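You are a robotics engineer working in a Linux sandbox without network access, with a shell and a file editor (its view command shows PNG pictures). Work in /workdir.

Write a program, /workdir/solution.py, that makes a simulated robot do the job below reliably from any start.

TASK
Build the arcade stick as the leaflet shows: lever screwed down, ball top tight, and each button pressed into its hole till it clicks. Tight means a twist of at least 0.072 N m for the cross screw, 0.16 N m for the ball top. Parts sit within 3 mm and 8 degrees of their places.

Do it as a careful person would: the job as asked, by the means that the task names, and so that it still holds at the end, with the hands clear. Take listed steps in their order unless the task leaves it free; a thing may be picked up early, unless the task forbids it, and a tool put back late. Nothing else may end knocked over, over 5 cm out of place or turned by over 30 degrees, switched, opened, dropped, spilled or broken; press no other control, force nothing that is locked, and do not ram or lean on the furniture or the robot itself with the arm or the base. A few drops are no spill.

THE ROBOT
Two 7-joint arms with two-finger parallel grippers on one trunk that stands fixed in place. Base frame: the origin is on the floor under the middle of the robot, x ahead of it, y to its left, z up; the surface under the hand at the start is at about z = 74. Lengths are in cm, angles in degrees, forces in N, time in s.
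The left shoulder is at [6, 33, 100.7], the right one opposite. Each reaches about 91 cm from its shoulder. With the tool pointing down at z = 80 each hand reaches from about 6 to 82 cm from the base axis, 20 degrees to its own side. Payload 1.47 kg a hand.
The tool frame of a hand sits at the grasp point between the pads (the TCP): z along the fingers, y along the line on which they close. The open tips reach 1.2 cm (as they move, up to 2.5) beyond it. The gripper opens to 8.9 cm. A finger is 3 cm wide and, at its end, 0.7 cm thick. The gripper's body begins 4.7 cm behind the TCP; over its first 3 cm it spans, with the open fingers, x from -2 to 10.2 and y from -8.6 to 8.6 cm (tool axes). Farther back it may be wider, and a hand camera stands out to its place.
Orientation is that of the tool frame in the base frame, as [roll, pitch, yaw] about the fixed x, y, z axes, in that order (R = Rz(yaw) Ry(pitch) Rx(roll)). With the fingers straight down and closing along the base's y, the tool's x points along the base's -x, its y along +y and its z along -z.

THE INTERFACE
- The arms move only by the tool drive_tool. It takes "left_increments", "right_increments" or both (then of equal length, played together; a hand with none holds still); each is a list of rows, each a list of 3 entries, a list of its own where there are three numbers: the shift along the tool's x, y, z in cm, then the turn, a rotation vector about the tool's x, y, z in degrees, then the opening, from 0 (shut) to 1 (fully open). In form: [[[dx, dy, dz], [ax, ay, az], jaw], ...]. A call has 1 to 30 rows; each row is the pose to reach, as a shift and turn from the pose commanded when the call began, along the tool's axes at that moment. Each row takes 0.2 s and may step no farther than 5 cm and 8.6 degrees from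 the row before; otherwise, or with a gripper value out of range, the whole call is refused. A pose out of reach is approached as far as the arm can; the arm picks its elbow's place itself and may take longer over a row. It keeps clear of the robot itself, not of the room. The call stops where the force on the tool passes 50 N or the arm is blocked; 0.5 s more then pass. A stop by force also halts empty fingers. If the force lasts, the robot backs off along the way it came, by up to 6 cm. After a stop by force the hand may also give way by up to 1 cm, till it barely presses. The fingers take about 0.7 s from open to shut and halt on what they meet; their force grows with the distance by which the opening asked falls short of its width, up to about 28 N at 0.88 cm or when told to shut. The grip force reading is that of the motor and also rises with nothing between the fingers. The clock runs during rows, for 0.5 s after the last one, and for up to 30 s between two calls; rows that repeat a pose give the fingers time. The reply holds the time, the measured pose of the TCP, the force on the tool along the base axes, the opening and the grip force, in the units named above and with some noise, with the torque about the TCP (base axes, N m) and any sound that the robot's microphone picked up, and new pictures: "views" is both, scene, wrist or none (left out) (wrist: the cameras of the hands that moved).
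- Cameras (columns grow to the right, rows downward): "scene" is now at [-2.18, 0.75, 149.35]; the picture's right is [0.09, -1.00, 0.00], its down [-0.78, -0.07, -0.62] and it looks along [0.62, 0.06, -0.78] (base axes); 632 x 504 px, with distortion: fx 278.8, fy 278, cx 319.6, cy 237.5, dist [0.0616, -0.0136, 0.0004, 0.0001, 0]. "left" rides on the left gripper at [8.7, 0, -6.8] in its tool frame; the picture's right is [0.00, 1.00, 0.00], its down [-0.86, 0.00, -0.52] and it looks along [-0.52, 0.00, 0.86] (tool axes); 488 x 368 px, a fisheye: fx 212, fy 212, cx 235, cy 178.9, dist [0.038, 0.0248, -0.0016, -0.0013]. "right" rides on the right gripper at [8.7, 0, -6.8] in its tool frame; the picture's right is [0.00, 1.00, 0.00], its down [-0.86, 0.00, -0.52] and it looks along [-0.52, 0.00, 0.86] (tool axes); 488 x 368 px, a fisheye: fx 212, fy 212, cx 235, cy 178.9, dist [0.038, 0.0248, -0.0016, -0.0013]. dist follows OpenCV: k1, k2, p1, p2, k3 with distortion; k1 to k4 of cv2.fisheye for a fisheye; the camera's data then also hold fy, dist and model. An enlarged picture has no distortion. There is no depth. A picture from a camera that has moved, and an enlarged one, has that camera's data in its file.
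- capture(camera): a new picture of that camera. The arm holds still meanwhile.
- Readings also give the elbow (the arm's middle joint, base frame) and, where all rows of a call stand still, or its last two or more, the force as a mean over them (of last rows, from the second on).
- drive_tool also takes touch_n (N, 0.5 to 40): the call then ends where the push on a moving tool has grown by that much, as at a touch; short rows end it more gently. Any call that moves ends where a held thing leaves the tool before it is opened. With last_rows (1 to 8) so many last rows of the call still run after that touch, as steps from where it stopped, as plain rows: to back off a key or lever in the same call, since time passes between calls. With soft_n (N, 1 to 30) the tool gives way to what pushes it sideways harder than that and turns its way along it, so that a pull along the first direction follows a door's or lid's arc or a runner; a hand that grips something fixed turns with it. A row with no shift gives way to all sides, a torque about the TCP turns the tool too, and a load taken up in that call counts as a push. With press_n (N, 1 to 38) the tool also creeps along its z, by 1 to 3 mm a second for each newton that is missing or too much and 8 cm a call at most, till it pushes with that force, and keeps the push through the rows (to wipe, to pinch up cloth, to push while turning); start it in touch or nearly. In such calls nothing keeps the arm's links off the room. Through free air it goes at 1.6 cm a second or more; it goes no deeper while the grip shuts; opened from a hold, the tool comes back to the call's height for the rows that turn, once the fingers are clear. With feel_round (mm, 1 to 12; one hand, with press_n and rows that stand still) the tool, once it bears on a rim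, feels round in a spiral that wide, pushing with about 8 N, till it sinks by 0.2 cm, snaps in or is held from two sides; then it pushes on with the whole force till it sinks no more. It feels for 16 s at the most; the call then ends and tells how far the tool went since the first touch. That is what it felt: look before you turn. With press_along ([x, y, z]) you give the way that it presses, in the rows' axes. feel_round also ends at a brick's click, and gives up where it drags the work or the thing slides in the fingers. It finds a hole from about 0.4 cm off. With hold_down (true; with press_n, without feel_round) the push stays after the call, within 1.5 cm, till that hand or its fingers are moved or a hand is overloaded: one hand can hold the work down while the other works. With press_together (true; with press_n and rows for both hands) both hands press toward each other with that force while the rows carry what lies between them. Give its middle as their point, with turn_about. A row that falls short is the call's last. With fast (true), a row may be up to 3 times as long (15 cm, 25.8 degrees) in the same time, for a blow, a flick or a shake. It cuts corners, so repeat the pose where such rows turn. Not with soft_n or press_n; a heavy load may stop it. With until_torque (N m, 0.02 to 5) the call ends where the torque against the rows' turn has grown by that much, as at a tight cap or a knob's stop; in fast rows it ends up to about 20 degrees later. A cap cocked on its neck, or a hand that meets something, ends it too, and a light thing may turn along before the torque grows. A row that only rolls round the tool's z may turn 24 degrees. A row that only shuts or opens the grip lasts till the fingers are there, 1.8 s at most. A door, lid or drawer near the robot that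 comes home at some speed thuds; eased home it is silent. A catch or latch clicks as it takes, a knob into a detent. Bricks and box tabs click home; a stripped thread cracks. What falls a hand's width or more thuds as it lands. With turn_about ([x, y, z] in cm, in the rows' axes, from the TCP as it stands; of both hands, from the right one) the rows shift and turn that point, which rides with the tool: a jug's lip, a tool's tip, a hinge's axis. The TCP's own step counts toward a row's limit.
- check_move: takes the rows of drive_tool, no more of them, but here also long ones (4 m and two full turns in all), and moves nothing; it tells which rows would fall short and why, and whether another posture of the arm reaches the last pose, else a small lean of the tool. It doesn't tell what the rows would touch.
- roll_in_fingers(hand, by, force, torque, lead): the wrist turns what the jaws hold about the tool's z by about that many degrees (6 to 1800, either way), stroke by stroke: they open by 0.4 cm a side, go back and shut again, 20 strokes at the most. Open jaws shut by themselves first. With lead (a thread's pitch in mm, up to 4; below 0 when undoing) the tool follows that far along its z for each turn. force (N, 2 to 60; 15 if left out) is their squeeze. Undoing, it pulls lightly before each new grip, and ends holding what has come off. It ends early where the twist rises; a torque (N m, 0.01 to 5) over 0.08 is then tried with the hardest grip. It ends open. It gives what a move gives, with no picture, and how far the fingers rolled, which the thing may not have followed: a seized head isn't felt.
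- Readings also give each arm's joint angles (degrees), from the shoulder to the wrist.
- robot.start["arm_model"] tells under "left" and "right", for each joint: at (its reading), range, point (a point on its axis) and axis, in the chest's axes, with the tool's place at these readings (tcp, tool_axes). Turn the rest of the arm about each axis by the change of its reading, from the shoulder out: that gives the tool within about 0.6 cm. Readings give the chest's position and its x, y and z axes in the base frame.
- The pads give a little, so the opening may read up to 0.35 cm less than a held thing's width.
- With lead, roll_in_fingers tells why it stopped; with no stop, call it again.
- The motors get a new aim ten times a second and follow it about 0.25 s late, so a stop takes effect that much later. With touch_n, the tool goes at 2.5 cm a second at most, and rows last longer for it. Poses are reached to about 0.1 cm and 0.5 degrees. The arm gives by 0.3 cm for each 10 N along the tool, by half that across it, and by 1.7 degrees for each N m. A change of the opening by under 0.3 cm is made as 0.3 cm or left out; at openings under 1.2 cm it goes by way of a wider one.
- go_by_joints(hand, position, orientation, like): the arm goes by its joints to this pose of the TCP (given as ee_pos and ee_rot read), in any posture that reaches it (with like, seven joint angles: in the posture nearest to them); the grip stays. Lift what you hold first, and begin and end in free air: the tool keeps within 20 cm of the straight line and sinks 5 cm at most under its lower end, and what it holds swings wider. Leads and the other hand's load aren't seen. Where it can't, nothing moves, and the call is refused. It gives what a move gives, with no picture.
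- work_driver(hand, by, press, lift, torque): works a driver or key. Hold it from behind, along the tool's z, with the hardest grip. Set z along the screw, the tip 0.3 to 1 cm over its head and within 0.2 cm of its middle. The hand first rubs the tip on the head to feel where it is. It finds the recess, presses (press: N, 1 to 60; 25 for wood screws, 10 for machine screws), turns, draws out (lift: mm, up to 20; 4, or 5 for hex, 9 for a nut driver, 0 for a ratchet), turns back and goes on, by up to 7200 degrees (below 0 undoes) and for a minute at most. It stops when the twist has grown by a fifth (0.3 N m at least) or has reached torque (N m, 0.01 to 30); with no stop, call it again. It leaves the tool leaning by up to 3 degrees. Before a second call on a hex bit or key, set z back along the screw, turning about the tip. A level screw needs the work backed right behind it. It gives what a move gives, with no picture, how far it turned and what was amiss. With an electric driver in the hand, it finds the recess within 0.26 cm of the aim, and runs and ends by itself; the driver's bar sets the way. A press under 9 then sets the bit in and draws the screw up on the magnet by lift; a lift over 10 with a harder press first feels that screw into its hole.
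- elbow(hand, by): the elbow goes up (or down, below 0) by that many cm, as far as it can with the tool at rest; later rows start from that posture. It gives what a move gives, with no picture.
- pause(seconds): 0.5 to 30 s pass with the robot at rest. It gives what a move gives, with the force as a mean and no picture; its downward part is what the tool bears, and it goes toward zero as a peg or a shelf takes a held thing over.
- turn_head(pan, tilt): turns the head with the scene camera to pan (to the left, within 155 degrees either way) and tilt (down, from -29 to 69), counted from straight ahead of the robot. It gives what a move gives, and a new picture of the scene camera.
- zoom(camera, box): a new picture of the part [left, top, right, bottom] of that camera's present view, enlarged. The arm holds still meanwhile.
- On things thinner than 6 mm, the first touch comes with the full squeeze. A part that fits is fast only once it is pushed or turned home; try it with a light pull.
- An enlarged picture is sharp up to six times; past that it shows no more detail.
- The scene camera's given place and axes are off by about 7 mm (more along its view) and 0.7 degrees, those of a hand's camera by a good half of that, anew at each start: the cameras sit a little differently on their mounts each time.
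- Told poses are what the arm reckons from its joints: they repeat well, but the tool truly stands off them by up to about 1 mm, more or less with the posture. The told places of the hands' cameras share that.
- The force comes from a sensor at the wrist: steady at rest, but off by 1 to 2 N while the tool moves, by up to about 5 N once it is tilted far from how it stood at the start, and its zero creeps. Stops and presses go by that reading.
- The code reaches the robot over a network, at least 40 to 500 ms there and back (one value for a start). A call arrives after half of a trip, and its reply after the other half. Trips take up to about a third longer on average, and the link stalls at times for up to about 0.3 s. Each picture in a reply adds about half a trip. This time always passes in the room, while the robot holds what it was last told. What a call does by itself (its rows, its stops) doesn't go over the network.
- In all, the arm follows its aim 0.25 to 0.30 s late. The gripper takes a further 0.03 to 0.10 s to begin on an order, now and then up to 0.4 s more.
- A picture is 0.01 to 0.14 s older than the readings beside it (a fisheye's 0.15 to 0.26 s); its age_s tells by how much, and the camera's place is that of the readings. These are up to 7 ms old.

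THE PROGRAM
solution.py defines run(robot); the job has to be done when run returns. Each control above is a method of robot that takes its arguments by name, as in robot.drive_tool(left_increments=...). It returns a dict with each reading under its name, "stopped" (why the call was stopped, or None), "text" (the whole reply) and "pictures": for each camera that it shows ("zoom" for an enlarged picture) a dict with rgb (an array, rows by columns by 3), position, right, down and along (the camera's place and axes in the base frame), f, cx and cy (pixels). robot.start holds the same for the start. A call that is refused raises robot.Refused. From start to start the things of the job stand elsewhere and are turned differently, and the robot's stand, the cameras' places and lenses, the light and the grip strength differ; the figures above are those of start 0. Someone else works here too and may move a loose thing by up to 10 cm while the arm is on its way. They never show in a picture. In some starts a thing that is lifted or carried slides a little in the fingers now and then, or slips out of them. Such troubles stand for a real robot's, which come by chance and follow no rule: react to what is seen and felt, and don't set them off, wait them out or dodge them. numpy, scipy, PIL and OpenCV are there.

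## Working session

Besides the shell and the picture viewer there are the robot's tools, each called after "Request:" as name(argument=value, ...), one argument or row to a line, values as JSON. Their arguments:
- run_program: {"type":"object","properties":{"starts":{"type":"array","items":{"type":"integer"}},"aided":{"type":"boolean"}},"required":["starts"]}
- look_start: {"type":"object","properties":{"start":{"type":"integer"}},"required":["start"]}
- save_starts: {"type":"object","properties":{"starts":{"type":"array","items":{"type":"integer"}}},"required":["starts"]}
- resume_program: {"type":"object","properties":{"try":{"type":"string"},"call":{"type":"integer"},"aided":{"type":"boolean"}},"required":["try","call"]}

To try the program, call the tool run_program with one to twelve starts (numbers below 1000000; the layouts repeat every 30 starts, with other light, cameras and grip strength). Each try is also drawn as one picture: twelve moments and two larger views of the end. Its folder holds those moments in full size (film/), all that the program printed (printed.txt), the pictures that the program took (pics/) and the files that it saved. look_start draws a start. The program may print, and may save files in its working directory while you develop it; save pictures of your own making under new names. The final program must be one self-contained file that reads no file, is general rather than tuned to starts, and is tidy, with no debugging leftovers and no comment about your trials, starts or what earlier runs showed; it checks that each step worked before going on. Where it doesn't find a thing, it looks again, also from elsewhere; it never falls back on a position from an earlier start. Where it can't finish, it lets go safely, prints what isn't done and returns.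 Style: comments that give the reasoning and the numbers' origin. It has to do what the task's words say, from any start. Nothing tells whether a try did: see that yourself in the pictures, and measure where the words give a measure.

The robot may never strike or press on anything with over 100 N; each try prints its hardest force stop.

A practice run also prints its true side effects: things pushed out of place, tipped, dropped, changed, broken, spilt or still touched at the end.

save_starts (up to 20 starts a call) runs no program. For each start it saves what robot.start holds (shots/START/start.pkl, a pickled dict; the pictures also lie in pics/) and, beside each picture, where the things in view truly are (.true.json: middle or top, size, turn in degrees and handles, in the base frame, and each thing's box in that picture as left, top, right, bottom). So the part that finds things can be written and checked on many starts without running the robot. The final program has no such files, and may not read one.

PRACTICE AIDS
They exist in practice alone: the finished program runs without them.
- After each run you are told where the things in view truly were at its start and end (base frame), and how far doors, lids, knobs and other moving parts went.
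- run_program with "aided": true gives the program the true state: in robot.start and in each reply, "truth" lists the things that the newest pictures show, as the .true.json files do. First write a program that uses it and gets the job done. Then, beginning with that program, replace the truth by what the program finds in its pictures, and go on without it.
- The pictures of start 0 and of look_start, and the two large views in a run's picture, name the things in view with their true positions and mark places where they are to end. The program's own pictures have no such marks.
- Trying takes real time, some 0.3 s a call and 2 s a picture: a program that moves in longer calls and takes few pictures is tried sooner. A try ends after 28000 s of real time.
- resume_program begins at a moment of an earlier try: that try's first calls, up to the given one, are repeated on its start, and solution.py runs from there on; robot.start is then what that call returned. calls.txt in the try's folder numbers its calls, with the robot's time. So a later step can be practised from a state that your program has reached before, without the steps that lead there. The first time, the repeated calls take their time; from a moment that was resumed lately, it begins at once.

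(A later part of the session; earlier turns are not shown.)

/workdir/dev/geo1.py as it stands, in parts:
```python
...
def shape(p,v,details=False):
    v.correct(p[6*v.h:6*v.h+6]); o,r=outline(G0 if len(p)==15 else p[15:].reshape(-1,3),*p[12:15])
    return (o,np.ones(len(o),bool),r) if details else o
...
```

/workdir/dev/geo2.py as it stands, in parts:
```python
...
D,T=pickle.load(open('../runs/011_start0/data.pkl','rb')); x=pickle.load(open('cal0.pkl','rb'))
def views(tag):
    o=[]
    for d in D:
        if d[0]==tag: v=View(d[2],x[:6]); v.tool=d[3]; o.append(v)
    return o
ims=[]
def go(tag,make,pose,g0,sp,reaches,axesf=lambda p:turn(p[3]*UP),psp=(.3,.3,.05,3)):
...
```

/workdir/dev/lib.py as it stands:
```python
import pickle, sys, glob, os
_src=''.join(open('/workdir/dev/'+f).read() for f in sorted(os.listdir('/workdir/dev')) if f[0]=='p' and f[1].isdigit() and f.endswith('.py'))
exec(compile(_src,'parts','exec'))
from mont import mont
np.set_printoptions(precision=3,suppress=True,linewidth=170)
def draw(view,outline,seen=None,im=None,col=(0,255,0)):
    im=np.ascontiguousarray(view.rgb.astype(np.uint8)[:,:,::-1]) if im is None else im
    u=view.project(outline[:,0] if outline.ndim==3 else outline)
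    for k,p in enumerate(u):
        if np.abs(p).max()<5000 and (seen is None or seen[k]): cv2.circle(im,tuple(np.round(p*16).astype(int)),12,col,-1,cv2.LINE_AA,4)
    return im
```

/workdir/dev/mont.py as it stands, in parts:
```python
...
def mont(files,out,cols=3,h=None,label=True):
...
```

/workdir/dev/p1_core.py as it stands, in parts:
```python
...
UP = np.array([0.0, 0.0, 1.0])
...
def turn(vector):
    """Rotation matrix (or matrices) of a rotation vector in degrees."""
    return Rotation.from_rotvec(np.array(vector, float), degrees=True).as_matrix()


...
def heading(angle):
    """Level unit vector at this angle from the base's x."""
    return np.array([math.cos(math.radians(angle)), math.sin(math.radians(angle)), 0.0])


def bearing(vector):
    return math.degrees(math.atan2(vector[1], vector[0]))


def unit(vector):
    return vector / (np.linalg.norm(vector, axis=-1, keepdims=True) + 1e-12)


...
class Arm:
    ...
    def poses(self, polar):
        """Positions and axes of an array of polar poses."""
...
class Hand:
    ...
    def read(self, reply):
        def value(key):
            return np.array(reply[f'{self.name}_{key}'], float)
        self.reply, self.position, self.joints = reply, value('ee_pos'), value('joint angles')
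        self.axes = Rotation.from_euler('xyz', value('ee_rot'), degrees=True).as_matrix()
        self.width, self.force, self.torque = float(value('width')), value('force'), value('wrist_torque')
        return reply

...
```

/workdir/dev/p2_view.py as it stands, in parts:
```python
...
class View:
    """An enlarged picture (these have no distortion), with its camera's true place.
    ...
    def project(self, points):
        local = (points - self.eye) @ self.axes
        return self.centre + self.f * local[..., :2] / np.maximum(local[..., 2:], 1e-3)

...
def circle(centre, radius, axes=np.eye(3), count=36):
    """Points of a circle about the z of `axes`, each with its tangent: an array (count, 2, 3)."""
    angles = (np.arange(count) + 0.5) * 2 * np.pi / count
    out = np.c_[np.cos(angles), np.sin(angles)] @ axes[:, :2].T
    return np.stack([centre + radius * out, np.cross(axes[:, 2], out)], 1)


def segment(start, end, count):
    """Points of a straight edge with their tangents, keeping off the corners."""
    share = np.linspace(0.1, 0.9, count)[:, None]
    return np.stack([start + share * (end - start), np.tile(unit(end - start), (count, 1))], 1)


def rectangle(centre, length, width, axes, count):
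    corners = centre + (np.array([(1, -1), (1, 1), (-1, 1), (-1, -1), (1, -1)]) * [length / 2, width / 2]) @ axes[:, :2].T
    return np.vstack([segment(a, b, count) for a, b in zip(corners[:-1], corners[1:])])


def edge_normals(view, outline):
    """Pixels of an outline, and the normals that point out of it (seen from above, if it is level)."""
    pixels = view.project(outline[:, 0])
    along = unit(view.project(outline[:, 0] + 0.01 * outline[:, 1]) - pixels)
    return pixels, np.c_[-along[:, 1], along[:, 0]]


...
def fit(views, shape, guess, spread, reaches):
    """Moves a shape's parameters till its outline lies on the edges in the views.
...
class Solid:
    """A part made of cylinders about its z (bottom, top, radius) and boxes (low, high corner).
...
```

View /tmp/a.png

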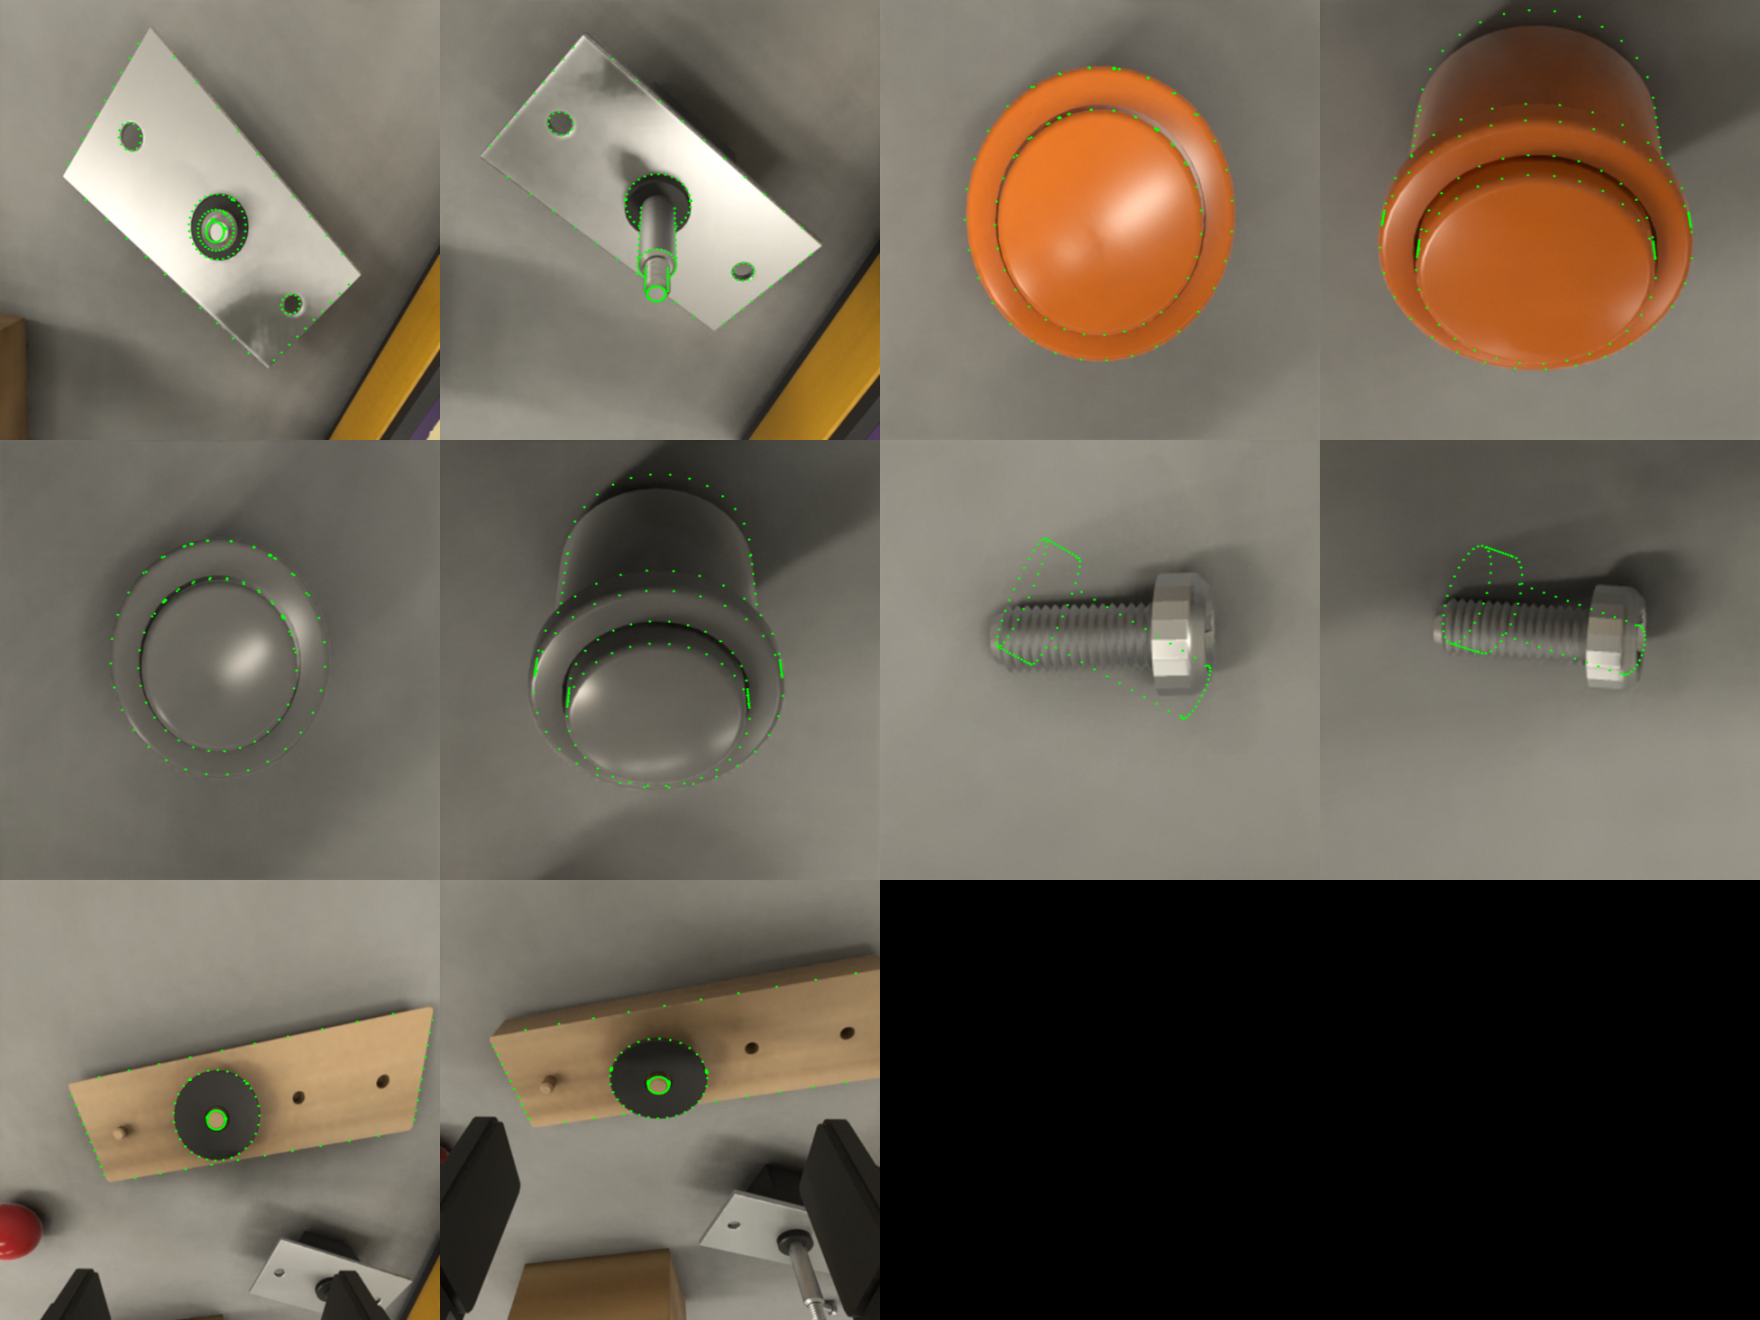

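```bash
cd /workdir/dev; cat >> p2_view.py <<'EOF'


EDGE_WAYS = 12


def edge_maps(view, blur):
    """For each of twelve directions, how clearly the picture has an edge across it (0 to 1)."""
    # Logarithms make an edge count as much in the shade as in the light.
    smooth = cv2.GaussianBlur(np.log(view.rgb + 25), (0, 0), blur)
    dx, dy = (cv2.Sobel(smooth, cv2.CV_32F, *order, ksize=3) * (blur + 1) / 8 for order in ((1, 0), (0, 1)))
    xx, xy, yy = (dx * dx).mean(2), (dx * dy).mean(2), (dy * dy).mean(2)
    slopes = [np.sqrt(np.maximum(c * c * xx + 2 * c * s * xy + s * s * yy, 0))
              for c, s, _ in (heading(180 * k / EDGE_WAYS).tolist() for k in range(EDGE_WAYS))]
    # The slope along the edge counts against it, so that mere clutter scores low.
    return np.array([np.maximum(slope - 1.5 * along, 0) / (slope + 0.03)
                     for slope, along in zip(slopes, np.roll(slopes, EDGE_WAYS // 2, 0))])


def search(view, solid, poses, span, grain, directions=np.eye(3)[:2]):
    """Tries a solid in each pose (origin, axes), shifted by up to `span` along two directions.

    Returns (score, origin, axes) for each pose, best first. `grain` is the shifts' step in cm.
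    """
    scale = view.scale(poses[0][0])
    maps = np.pad(edge_maps(view, max(1.0, 0.8 * grain * scale)), ((0, 0), (1, 1), (1, 1)))
    steps = np.arange(-round(span / grain), round(span / grain) + 1) * grain
    shifts = np.stack(np.meshgrid(steps, steps), -1).reshape(-1, 2)
    found = []
    for origin, axes in poses:
        outline, seen, _ = solid.outline(origin, axes, view, details=True)
        if seen.sum() < 12:
            continue
        pixels, normals = edge_normals(view, outline[seen])
        way = np.round(np.arctan2(normals[:, 1], normals[:, 0]) * EDGE_WAYS / np.pi).astype(int) % EDGE_WAYS
        moves = np.array([(view.project(outline[seen, 0] + 0.1 * d) - pixels) / 0.1 for d in directions])
        spots = (pixels + np.tensordot(shifts, moves, 1) + 1.5).astype(np.int32)
        scores = maps[way, spots[..., 1].clip(0, maps.shape[1] - 1), spots[..., 0].clip(0, maps.shape[2] - 1)].mean(1)
        found.append((float(scores.max()), origin + shifts[scores.argmax()] @ directions, axes))
    return sorted(found, key=lambda item: -item[0])
EOF
cat > geo3.py <<'EOF'
exec(open('geo2.py').read().split("l=T['joystick lever']")[0])
import time
def screw(g):
    sl,sr,hh,hr,dh,dr,tr=g
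    return Solid([(-sl+.1,0,sr),(0,hh,hr)],[(-sl,tr),(0,hr),(hh,hr),(dh,dr)])
g0=[1.4,.24,.28,.47,.38,.28,.15]
t=time.time(); r=search(views('screw')[0],screw(g0),[(np.array([49.5,22,74.45]),turn(a*UP)@turn([0,80,0])) for a in range(0,360,8)],1.0,0.05); print(time.time()-t,[(round(a,2),b,round(bearing(c[:,2]))) for a,b,c in r[:4]])
go('screw',screw,[*r[0][1],bearing(r[0][2][:,2]),80],g0,[.1,.03,.05,.03,.05,.05,.05],(.08,.05,.04,.03,.02,.02),axesf=lambda p:turn(p[3]*UP)@turn([0,p[4],0]),psp=(.5,.5,.1,10,3))
d=T['electric cross screwdriver']
def driver(g):
    w,z,pw,pl,pz,wy=g
    cross=[]
    for a in range(4):
        A=turn(a*90*UP)
        for s in(1,-1): cross.append(segment(A@[pw,s*pw,pz],A@[pl,s*pw,pz],4))
    return Solid([],[],[],np.vstack([rectangle(z*UP,w,wy,np.eye(3),10)]+cross))
go('driver',driver,[*d['centre'][:2],74,d['yaw']],[4.2,22.2,.13,.6,22.6,4.2],[.2,.5,.05,.2,.3,.2],(.4,.3,.2,.1,.06),psp=(.3,.3,.001,3))
V=views('ball')
def ball(p,v,details=False):
    d=v.eye-p[:3]; n=np.linalg.norm(d); z=d/n; xx=unit(np.cross([0,1,0.2],z)); r=p[3]
    o=circle(p[:3]+z*r*r/n,r*math.sqrt(1-(r/n)**2),np.array([xx,np.cross(z,xx),z]).T)
    return (o,np.ones(len(o),bool),0) if details else o
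print(fit(V,ball,[64.5,48.1,75.7,1.75],[.3,.3,.3,.1],(.3,.2,.1,.05)))
# fingers in tool frame
for h,e in (('left',x[:6]),('right',x[6:12])):
  for d in [d for d in D if d[1]==h and d[0]=='cal'][5:6]:
    v=View(d[2],e); p,A,w=d[3]; o=[]
    for s in (1,-1):
        for xx in (1.5,-1.5): o.append(segment(p+A@[xx,s*w/2,1.25],p+A@[xx,s*w/2,-3],20))
        o.append(segment(p+A@[1.5,s*w/2,1.25],p+A@[-1.5,s*w/2,1.25],20)); o.append(segment(p+A@[1.5,s*w/2,1.25],p+A@[1.5,s*(w/2+.7),1.25],5))
    ims.append(cv2.resize(draw(v,np.vstack(o))[290:],None,fx=2,fy=2)[:,:])
mont(ims[:4],'/tmp/a.png',4,400); 
mont([cv2.imread('/tmp/a.png'),np.hstack(ims[4:])[:,:1900]],'/tmp/a.png',1)
EOF
python3 geo3.py
```

```text
0.4968583583831787 [(0.28, array([49.8 , 21.9 , 74.45]), 168), (0.28, array([49.5 , 21.4 , 74.45]), -104), (0.27, array([49.55, 21.45, 74.45]), -96), (0.25, array([49.55, 21.95, 74.45]), 160)]
screw [ 49.763  21.883  74.393 164.298  84.149] | [1.4   0.247 0.234 0.467 0.361 0.283 0.15 ] 0.41
driver [ 51.225  38.602  74.    -76.512] | [ 4.12  22.246  0.123  0.6   22.666  4.103] 0.7
(array([64.562, 48.027, 75.784,  1.732]), 0.8055555555555556)
```

View /tmp/a.png

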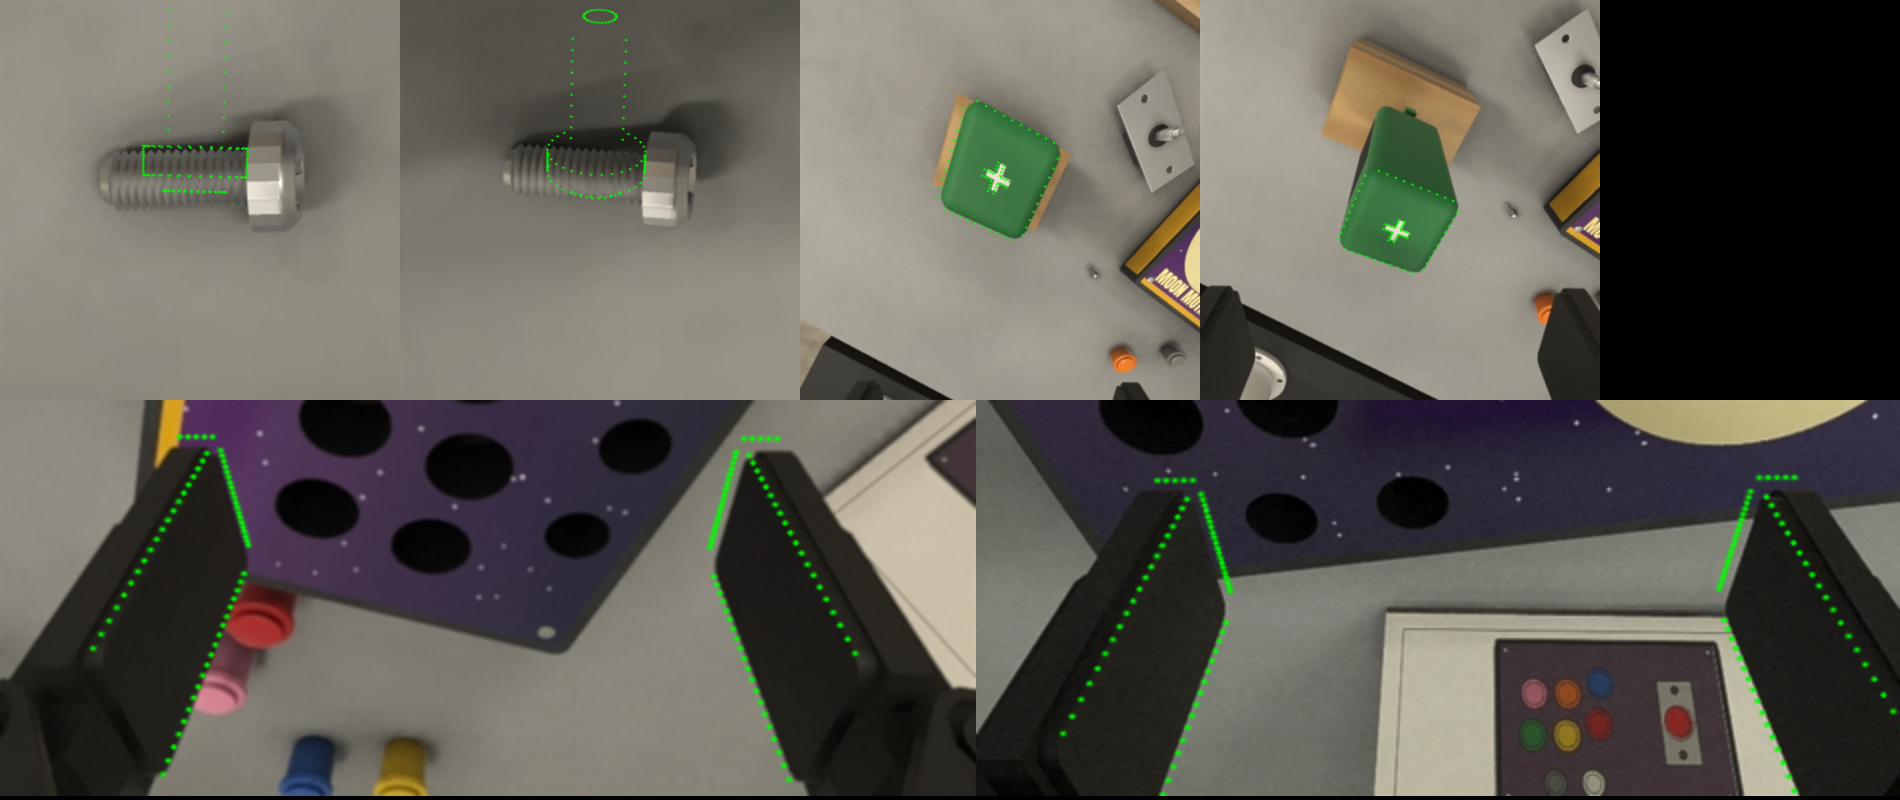

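```bash
cd /workdir; ls; ls dev; cat dev/mk.sh; wc -l dev/*.py
```

```text
__pycache__
dev
pics
runs
shots
solution.py
start0
base.py
cal0.pkl
cam.py
geo1.py
geo2.py
geo3.py
kin.py
lay.py
lib.py
mk.sh
mont.py
ov.py
ov2.py
p1_core.py
p2_view.py
t1.py
t2.py
t_truth.py
#!/bin/bash
cd /workdir/dev; cat "$@" > /workdir/solution.py; python3 -m py_compile /workdir/solution.py && echo ok
   41 dev/base.py
   23 dev/cam.py
   27 dev/geo1.py
   50 dev/geo2.py
   33 dev/geo3.py
   37 dev/kin.py
    6 dev/lay.py
   11 dev/lib.py
   16 dev/mont.py
   21 dev/ov.py
   10 dev/ov2.py
  409 dev/p1_core.py
  286 dev/p2_view.py
   21 dev/t1.py
   40 dev/t2.py
   36 dev/t_truth.py
 1067 total
```

```bash
cd /workdir; cat dev/p1_core.py
```

```text
"""Builds the arcade stick: lever, two screws, dust washer, ball top, eight buttons.

Lengths are in cm and angles in degrees, in the robot's base frame, unless said otherwise.
"""
import math

import cv2
import numpy as np
from scipy import ndimage, optimize
from scipy.spatial.transform import Rotation

TABLE = 74.0                    # height of the table top, from the robot's description
UP = np.array([0.0, 0.0, 1.0])
FULL_OPEN = 8.88                # the opening that the gripper reads when told 1


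class Failed(Exception):
    """A step did not work out; the text says which and how."""


# ---------------------------------------------------------------- geometry

def turn(vector):
    """Rotation matrix (or matrices) of a rotation vector in degrees."""
    return Rotation.from_rotvec(np.array(vector, float), degrees=True).as_matrix()


def turn_of(matrix):
    """Rotation vector, in degrees, of a rotation matrix (or matrices)."""
    return Rotation.from_matrix(matrix).as_rotvec(degrees=True)


def heading(angle):
    """Level unit vector at this angle from the base's x."""
    return np.array([math.cos(math.radians(angle)), math.sin(math.radians(angle)), 0.0])


def bearing(vector):
    return math.degrees(math.atan2(vector[1], vector[0]))


def unit(vector):
    return vector / (np.linalg.norm(vector, axis=-1, keepdims=True) + 1e-12)


def level_gap(a, b):
    return math.hypot(a[0] - b[0], a[1] - b[1])


def at_height(point, z):
    return np.array([point[0], point[1], z], float)


def wrap(angle, period=360.0):
    return (angle + period / 2) % period - period / 2


def tool_axes(facing, lean=0.0):
    """Axes of a tool that points down with its camera toward `facing`.

    `lean` swings the fingertips toward `facing`, about the line on which the fingers close, so the
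    pads stay upright and can still take an upright round thing.
    """
    return turn(facing * UP) @ np.diag([1.0, -1.0, -1.0]) @ turn([0, lean, 0])


def tip_reach(width):
    """How far the fingertips lie beyond the TCP; measured by touching the table at these openings."""
    return float(np.interp(width, [0, 0.8, 2.2, 3.6, 5.3, 7.0, 8.9], [2.47, 2.52, 2.54, 2.49, 2.25, 1.87, 1.25]))


# ---------------------------------------------------------------- the room, as far as the arms must avoid it

class Block:
    """An upright prism from the table to `top`: a rectangle with rounded corners (or a circle)."""

    def __init__(self, centre, top, length=0.0, width=0.0, yaw=0.0, radius=0.0):
        self.centre, self.top, self.radius = at_height(centre, 0.0), top, radius
        self.half = np.array([length, width]) / 2
        self.axes = turn(yaw * UP)[:2, :2]

    def level_distance(self, points):
        beyond = np.abs((points[..., :2] - self.centre[:2]) @ self.axes) - self.half
        outside = np.hypot(np.maximum(beyond[..., 0], 0), np.maximum(beyond[..., 1], 0))
        return outside + np.minimum(beyond.max(-1), 0) - self.radius

    def distance(self, points):
        aside, above = self.level_distance(points), points[..., 2] - self.top
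        return np.hypot(np.maximum(aside, 0), np.maximum(above, 0)) + np.minimum(np.maximum(aside, above), 0)


class Room(dict):
    """The blocks that stand for each known thing, by the thing's name."""

    def blocks(self, skip=()):
        return [block for name, blocks in self.items() if name not in skip for block in blocks]

    def distance(self, points, skip=()):
        """Distance of each point from the table and from all things but those in `skip`."""
        flat = points.reshape(-1, 3)
        least = flat[:, 2] - TABLE if 'table' not in skip else np.full(len(flat), 99.0)
        for block in self.blocks(skip):
            near = flat[:, 2] < block.top + 10      # 10 cm exceeds any sphere's radius with its margin
            least[near] = np.minimum(least[near], block.distance(flat[near]))
        return least.reshape(points.shape[:-1])

    def free_radius(self, point, skip=()):
        return min(float(block.level_distance(np.asarray(point))) for block in self.blocks(skip))


# ---------------------------------------------------------------- the arm

# Spheres round the links, matched to the arm's outline in head camera pictures: the joint that
# carries the sphere (from 0), its place from the shoulder with all joints at zero (y outward), its
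# radius. The radii include 1 cm for what that match may have missed.
ARM_SPHERES = np.array([
    (2, 0, 0, 12, 7), (2, 0, 0, 20, 7), (2, 3, -1, 27, 7), (3, 5.25, -1, 29.3, 7), (3, 5.25, 7, 29.3, 7),
    (3, 0, 8, 34, 6.5), (3, -2.5, 4, 39, 6.5), (3, -2.5, 0, 45, 6), (4, -2.5, 0, 51, 6), (4, -2.5, 5, 57, 5.5),
    (4, -2.5, 5, 63.5, 5.5), (5, -2.5, -1, 63.5, 6), (5, -10.1, 0, 63.5, 6), (5, -10.1, 0, 70, 5.2)])


def hand_spheres(width):
    """Spheres (x, y, z, radius in the tool frame) round a hand whose fingers stand `width` apart."""
    tip = tip_reach(width)
    spheres = [(0, -3, -6.9, 2.4), (0, 0, -6.9, 2.4), (0, 3, -6.9, 2.4),       # body
               (0, -2, -11, 3.5), (0, 2, -11, 3.5), (0, 0, -15, 4.2),
               (-3.9, 0, -9.4, 1.9), (-3.9, 0, -12, 1.9),                       # counterweight
               (9.2, 0, -7.2, 2.4), (6.3, 0, -10.5, 1.2)]                       # camera and its stalk
    for side in (-1, 1):
        pad = width / 2
        spheres += [(x, side * (pad + 0.35), tip - back, 0.37)
                    for x in (-1.15, -0.4, 0.4, 1.15) for back in (0.37, 1.2)]
        spheres += [(x, side * (pad + 0.5), tip - back, 0.7) for x in (-0.8, 0.8) for back in (2.2, 3.6)]
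        spheres += [(0, side * (pad + 0.7), tip - 1.5, 0.6), (0, side * (pad + 0.8), tip - 5.4, 1.5),
                    (0, side * (pad + 2.9), tip - 7.2, 1.5)]                    # rib and knuckles
    return np.array(spheres)


class Arm:
    """Kinematics of one arm, from the model that the robot gives. Works on many postures at once."""

    def __init__(self, model, chest):
        self.low, self.high = np.array(model['range']).T
        axes, shift, points, directions = np.eye(3), np.zeros(3), [], []
        for point, axis, reading in zip(model['point'], model['axis'], model['at']):
            point, axis = np.array(point), unit(np.array(axis))
            points.append(axes @ point + shift + chest)
            directions.append(axes @ axis)
            back = turn(-reading * axis)
            shift, axes = shift + axes @ (point - back @ point), axes @ back
        self.points, self.directions = np.array(points), np.array(directions)
        self.tcp = axes @ model['tcp'] + shift + chest
        self.tool = Rotation.from_matrix(axes @ np.array(model['tool_axes']).T).as_matrix()
        self.shoulder = self.points[0]
        self.side = np.sign(self.shoulder[1])       # the arms mirror each other
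        self.cross = np.array([np.cross(np.eye(3), axis) for axis in self.directions])

    def links(self, joints):
        angles = np.radians(np.atleast_2d(joints))[:, :, None, None]
        steps = np.eye(3) + np.sin(angles) * self.cross + (1 - np.cos(angles)) * (self.cross @ self.cross)
        axes, shifts = np.empty_like(steps), np.empty(steps.shape[:3])
        rotation, shift = np.broadcast_to(np.eye(3), steps[:, 0].shape), 0.0
        for j, point in enumerate(self.points):
            shift = shift + (rotation @ (point - steps[:, j] @ point)[..., None])[..., 0]
            rotation = rotation @ steps[:, j]
            axes[:, j], shifts[:, j] = rotation, shift
        return axes, shifts

    def solve(self, joints, position, axes, rounds):
        """Least joint motion to these tool poses, which is how the robot itself follows rows.

        Returns the postures and how far each falls short (a radian counts as 20 cm).
        """
        joints = np.array(np.atleast_2d(joints), float)
        for done in range(rounds + 1):
            rotations, shifts = self.links(joints)
            tcp = rotations[:, 6] @ self.tcp + shifts[:, 6]
            now = rotations[:, 6] @ self.tool
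            error = np.hstack([position - tcp, 20 * np.radians(turn_of(axes @ now.transpose(0, 2, 1)))])
            if done == rounds:
                return joints, np.linalg.norm(error, axis=1)
            spin = np.einsum('njab,jb->nja', rotations, self.directions)
            pivot = np.einsum('njab,jb->nja', rotations, self.points) + shifts
            jacobian = np.concatenate([np.cross(spin, tcp[:, None] - pivot), 20 * spin], 2)
            pull = np.linalg.solve(jacobian.transpose(0, 2, 1) @ jacobian + 0.5 * np.eye(6), error[..., None])
            step = np.degrees(jacobian @ pull)[..., 0]
            step *= np.minimum(1, 15 / (np.abs(step).max(1, keepdims=True) + 1e-9))
            joints = np.clip(joints + step, self.low, self.high)

    def polar(self, position, axes, last_joint=0.0):
        """A pose as (azimuth, radius, height, tilt about two level axes, yaw), seen from the shoulder.

        The yaw is the camera's side, from straight outward; it is unwound so as to match the last
        joint, which is at its ends when the camera faces the shoulder.
        """
        azimuth = bearing(position - self.shoulder)
        local = turn(-azimuth * UP) @ axes
        swing = np.cross(-UP, local[:, 2])
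        tilt = unit(swing) * math.degrees(math.atan2(np.linalg.norm(swing), -local[2, 2]))
        yaw, expected = bearing((turn(-tilt) @ local)[:, 0]), self.side * last_joint
        return np.array([azimuth, level_gap(position, self.shoulder), position[2], tilt[0], tilt[1],
                         expected + wrap(yaw - expected)])

    def poses(self, polar):
        """Positions and axes of an array of polar poses."""
        flat = polar.reshape(-1, 6)
        round_shoulder = turn(flat[:, :1] * UP)
        position = self.shoulder * [1, 1, 0] + round_shoulder[:, :, 0] * flat[:, 1:2] + flat[:, 2:3] * UP
        axes = round_shoulder @ turn(np.c_[flat[:, 3:5], np.zeros(len(flat))]) @ turn(flat[:, 5:] * UP)
        shape = polar.shape[:-1]
        return position.reshape(*shape, 3), (axes @ tool_axes(0)).reshape(*shape, 3, 3)

    def upright_postures(self, position, axes):
        """Postures with the elbow up that reach these poses, and how far each falls short."""
        polar = np.array([self.polar(p, a) for p, a in zip(position, axes)])
        seed = np.tile([0.0, 15, 0, 95, 0, 70, 0], (len(polar), 1))
        seed[:, 0], seed[:, 6] = -self.side * polar[:, 0], self.side * polar[:, 5]
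        return self.solve(seed, position, axes, 25)

    def strained(self, joints):
        """True where a joint is within 4 degrees of its end, or the arm nearly straight (J4 near 23)."""
        return ((joints < self.low + 4) | (joints > self.high - 4)).any(-1) | (joints[..., 3] < 38)

    def spheres(self, joints, on_tool):
        """Centres and radii of the arm's spheres, followed by those of `on_tool`."""
        rotations, shifts = self.links(joints)
        link = np.r_[ARM_SPHERES[:, 0].astype(int), np.full(len(on_tool), 6)]
        at_zero = np.vstack([self.shoulder + ARM_SPHERES[:, 1:4] * [1, self.side, 1],
                             self.tcp + on_tool[:, :3] @ self.tool.T])
        centres = np.einsum('nsab,sb->nsa', rotations[:, link], at_zero) + shifts[:, link]
        return centres, np.r_[ARM_SPHERES[:, 4], on_tool[:, 3]]


# ---------------------------------------------------------------- moving a hand

NOTHING = np.zeros((0, 4))
TRAVEL_MARGIN = 1.5     # room kept round the hand on its way; things are mapped to about 0.7 cm


class Hand:
    """One arm with its gripper: plans clear paths and drives them."""

    def __init__(self, robot, name, room):
        self.robot, self.name, self.room = robot, name, room
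        self.arm = Arm(robot.start['arm_model'][name], np.array(robot.start['chest position']))
        self.opening = FULL_OPEN    # the opening last asked for
        self.load = NOTHING         # spheres round what is held, in the tool frame
        self.read(robot.start)

    def read(self, reply):
        def value(key):
            return np.array(reply[f'{self.name}_{key}'], float)
        self.reply, self.position, self.joints = reply, value('ee_pos'), value('joint angles')
        self.axes = Rotation.from_euler('xyz', value('ee_rot'), degrees=True).as_matrix()
        self.width, self.force, self.torque = float(value('width')), value('force'), value('wrist_torque')
        return reply

    def to_base(self, point):
        return self.position + self.axes @ point

    def to_tool(self, point):
        return (point - self.position) @ self.axes

    # ---- driving

    def rows(self, positions, axes):
        """Rows through these poses. They count from the measured pose, so errors don't add up."""
        jaw = float(np.clip(self.opening / FULL_OPEN, 0, 1))
        return [[self.to_tool(p).tolist(), turn_of(self.axes.T @ a).tolist(), jaw] for p, a in zip(positions, axes)]

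    def drive(self, positions, axes, **options):
        """Drives through the poses, 30 rows to a call. Returns why it stopped, or None."""
        for first in range(0, len(positions), 30):
            rows = self.rows(positions[first:first + 30], axes[first:first + 30])
            if self.read(self.robot.drive_tool(**{self.name + '_increments': rows}, **options))['stopped']:
                return self.reply['stopped']
        return None

    def line(self, position, axes=None, step=2.0, about=np.zeros(3)):
        """Poses on the straight way from here; the tool point `about` goes straight while the tool turns."""
        axes = self.axes if axes is None else axes
        start, end, spin = self.to_base(about), position + axes @ about, turn_of(self.axes.T @ axes)
        count = max(1, math.ceil(np.linalg.norm(end - start) / step), math.ceil(np.linalg.norm(spin) / 7))
        share = np.arange(1, count + 1)[:, None] / count
        turned = self.axes @ turn(share * spin)
        return start + share * (end - start) - turned @ about, turned

    def move(self, position, axes=None, step=2.0, about=np.zeros(3), **options):
        return self.drive(*self.line(position, axes, step, about), **options)

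    def shift(self, by, **options):
        return self.move(self.position + by, **options)

    def hold(self, rows=3, **options):
        return self.drive([self.position] * rows, [self.axes] * rows, **options)

    def set_opening(self, width):
        self.opening = width
        self.hold(4)
        return self.width

    # ---- planning

    def clearance(self, joints, width, skip=(), load=None):
        """Least distance between the room and the arm, hand and load, for each posture."""
        on_tool = np.vstack([hand_spheres(width), self.load if load is None else load])
        centres, radii = self.arm.spheres(joints, on_tool)
        return (self.room.distance(centres, skip) - radii).min(1)

    def rate(self, positions, axes, width, skip=(), load=None):
        """Clearance at each pose with the elbow up; minus infinity where the arm can't get there."""
        joints, short = self.arm.upright_postures(positions, axes)
        clear = self.clearance(joints, width, skip, load)
        return np.where((short < 0.05) & ~self.arm.strained(joints), clear, -np.inf)

    def rehearse(self, positions, axes):
        """Postures along several paths (path, pose, ...) from here, and which paths can be followed."""
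        joints, along = np.tile(self.joints, (len(positions), 1)), []
        able = np.ones(len(positions), bool)
        for k in range(positions.shape[1]):
            joints, short = self.arm.solve(joints, positions[:, k], axes[:, k], 2)
            able &= (short < 0.3) & ((joints > self.arm.low + 1) & (joints < self.arm.high - 1)).all(1)
            along.append(joints)
        return np.stack(along, 1), able & ~self.arm.strained(joints)

    def routes(self, goal):
        """Ways to a polar pose: straight, or up, round the shoulder and down, at several heights."""
        here = self.arm.polar(self.position, self.axes, self.joints[6])
        yield np.linspace(here, goal, 6)
        for height in (84, 88, 93, 98, 104, 110):
            if height < max(here[2], goal[2]) - 5:
                continue
            for furthest in (80, 60, 48, 36):
                if furthest < 80 and furthest > max(here[1], goal[1]):
                    continue
                corners = np.array([here, here, here, goal, goal, goal])
                corners[2:4, 2] = np.maximum(corners[2:4, 2], height)
                corners[2:4, 1] = np.minimum(corners[2:4, 1], furthest)
                for end, inner in ((1, 2), (4, 3)):
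                    # Leave and arrive upright for as long as the arm reaches that high.
                    rise = 99 if corners[end, 1] < 62 else 5
                    corners[end, 2] = min(corners[inner, 2], corners[end, 2] + rise)
                yield corners

    @staticmethod
    def sample(corners):
        """Polar poses along the corners, no farther apart than one row may step."""
        poses = []
        for a, b in zip(corners[:-1], corners[1:]):
            change = np.abs(b - a)
            shift = math.hypot(math.radians(change[0]) * max(a[1], b[1]), change[1], change[2])
            spin = abs(b[0] - a[0] + b[5] - a[5]) + math.hypot(change[3], change[4])
            spin += change[0] * math.radians(max(math.hypot(a[3], a[4]), math.hypot(b[3], b[4])))
            count = math.ceil(max(shift / 3.5, spin / 7.5) - 1e-6)
            poses += [a + (b - a) * k / count for k in range(1, count + 1)]
        return np.array(poses or [corners[-1]])

    def plan(self, position, axes, skip=()):
        """The shortest clear path to a pose, as positions and axes; None if there is none."""
        posture = self.arm.upright_postures(position[None], axes[None])[0][0]
        paths = sorted(map(self.sample, self.routes(self.arm.polar(position, axes, posture[6]))), key=len)
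        longest = len(paths[-1])
        positions, turned = self.arm.poses(np.array([np.pad(p, ((0, longest - len(p)), (0, 0)), 'edge') for p in paths]))
        joints, able = self.rehearse(positions, turned)
        width = self.width if len(self.load) else self.opening
        at_start = self.clearance(self.joints, width, skip)[0]
        for k in np.flatnonzero(able):
            count = len(paths[k])
            steps = np.vstack([self.joints, joints[k, :count]])
            halves = np.linspace(0, count, 2 * count + 1)
            clear = self.clearance(np.array([np.interp(halves, range(count + 1), q) for q in steps.T]).T, width, skip)
            # The full margin can't be had right at the ends, which lie close to the work.
            asked = np.minimum.reduce([np.full(len(halves), TRAVEL_MARGIN), at_start - 0.3 + 0.2 * halves,
                                       max(clear[-1], 0.2) - 0.1 + 0.2 * (count - halves)])
            if (clear >= asked).all():
                return positions[k, :count], turned[k, :count]
        return None

    def travel(self, position, axes, skip=()):
        """Goes to a pose by a clear path, if need be by way of the rest pose. False if there is no way."""
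        path = self.plan(position, axes, skip)
        if path is None and self.rest():
            path = self.plan(position, axes, skip)
        if path is None:
            return False
        # An unforeseen touch ends the move: 12 N is well above the force reading's drift.
        if self.drive(*path):
            self.shift(3 * UP)
            raise Failed(f'the {self.name} hand met something on its way')
        return True

    def rest(self):
        """Goes high up beside the table's middle, out of the other arm's and the head camera's way.

        Rows let the elbow wander, so there it is set upright again.
        """
        position = self.arm.shoulder + 26 * heading(32 * self.arm.side)
        position[2] = 108
        axes = tool_axes(32 * self.arm.side)
        if np.linalg.norm(position - self.position) > 2:
            path = self.plan(position, axes)
            if path is None or self.drive(*path):
                return False
        like = self.arm.upright_postures(position[None], axes[None])[0][0]
        if np.abs(like - self.joints).max() > 12:
            self.read(self.robot.go_by_joints(
                hand=self.name, position=position.tolist(), like=like.tolist(),
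                orientation=Rotation.from_matrix(axes).as_euler('xyz', degrees=True).tolist()))
        return True
```

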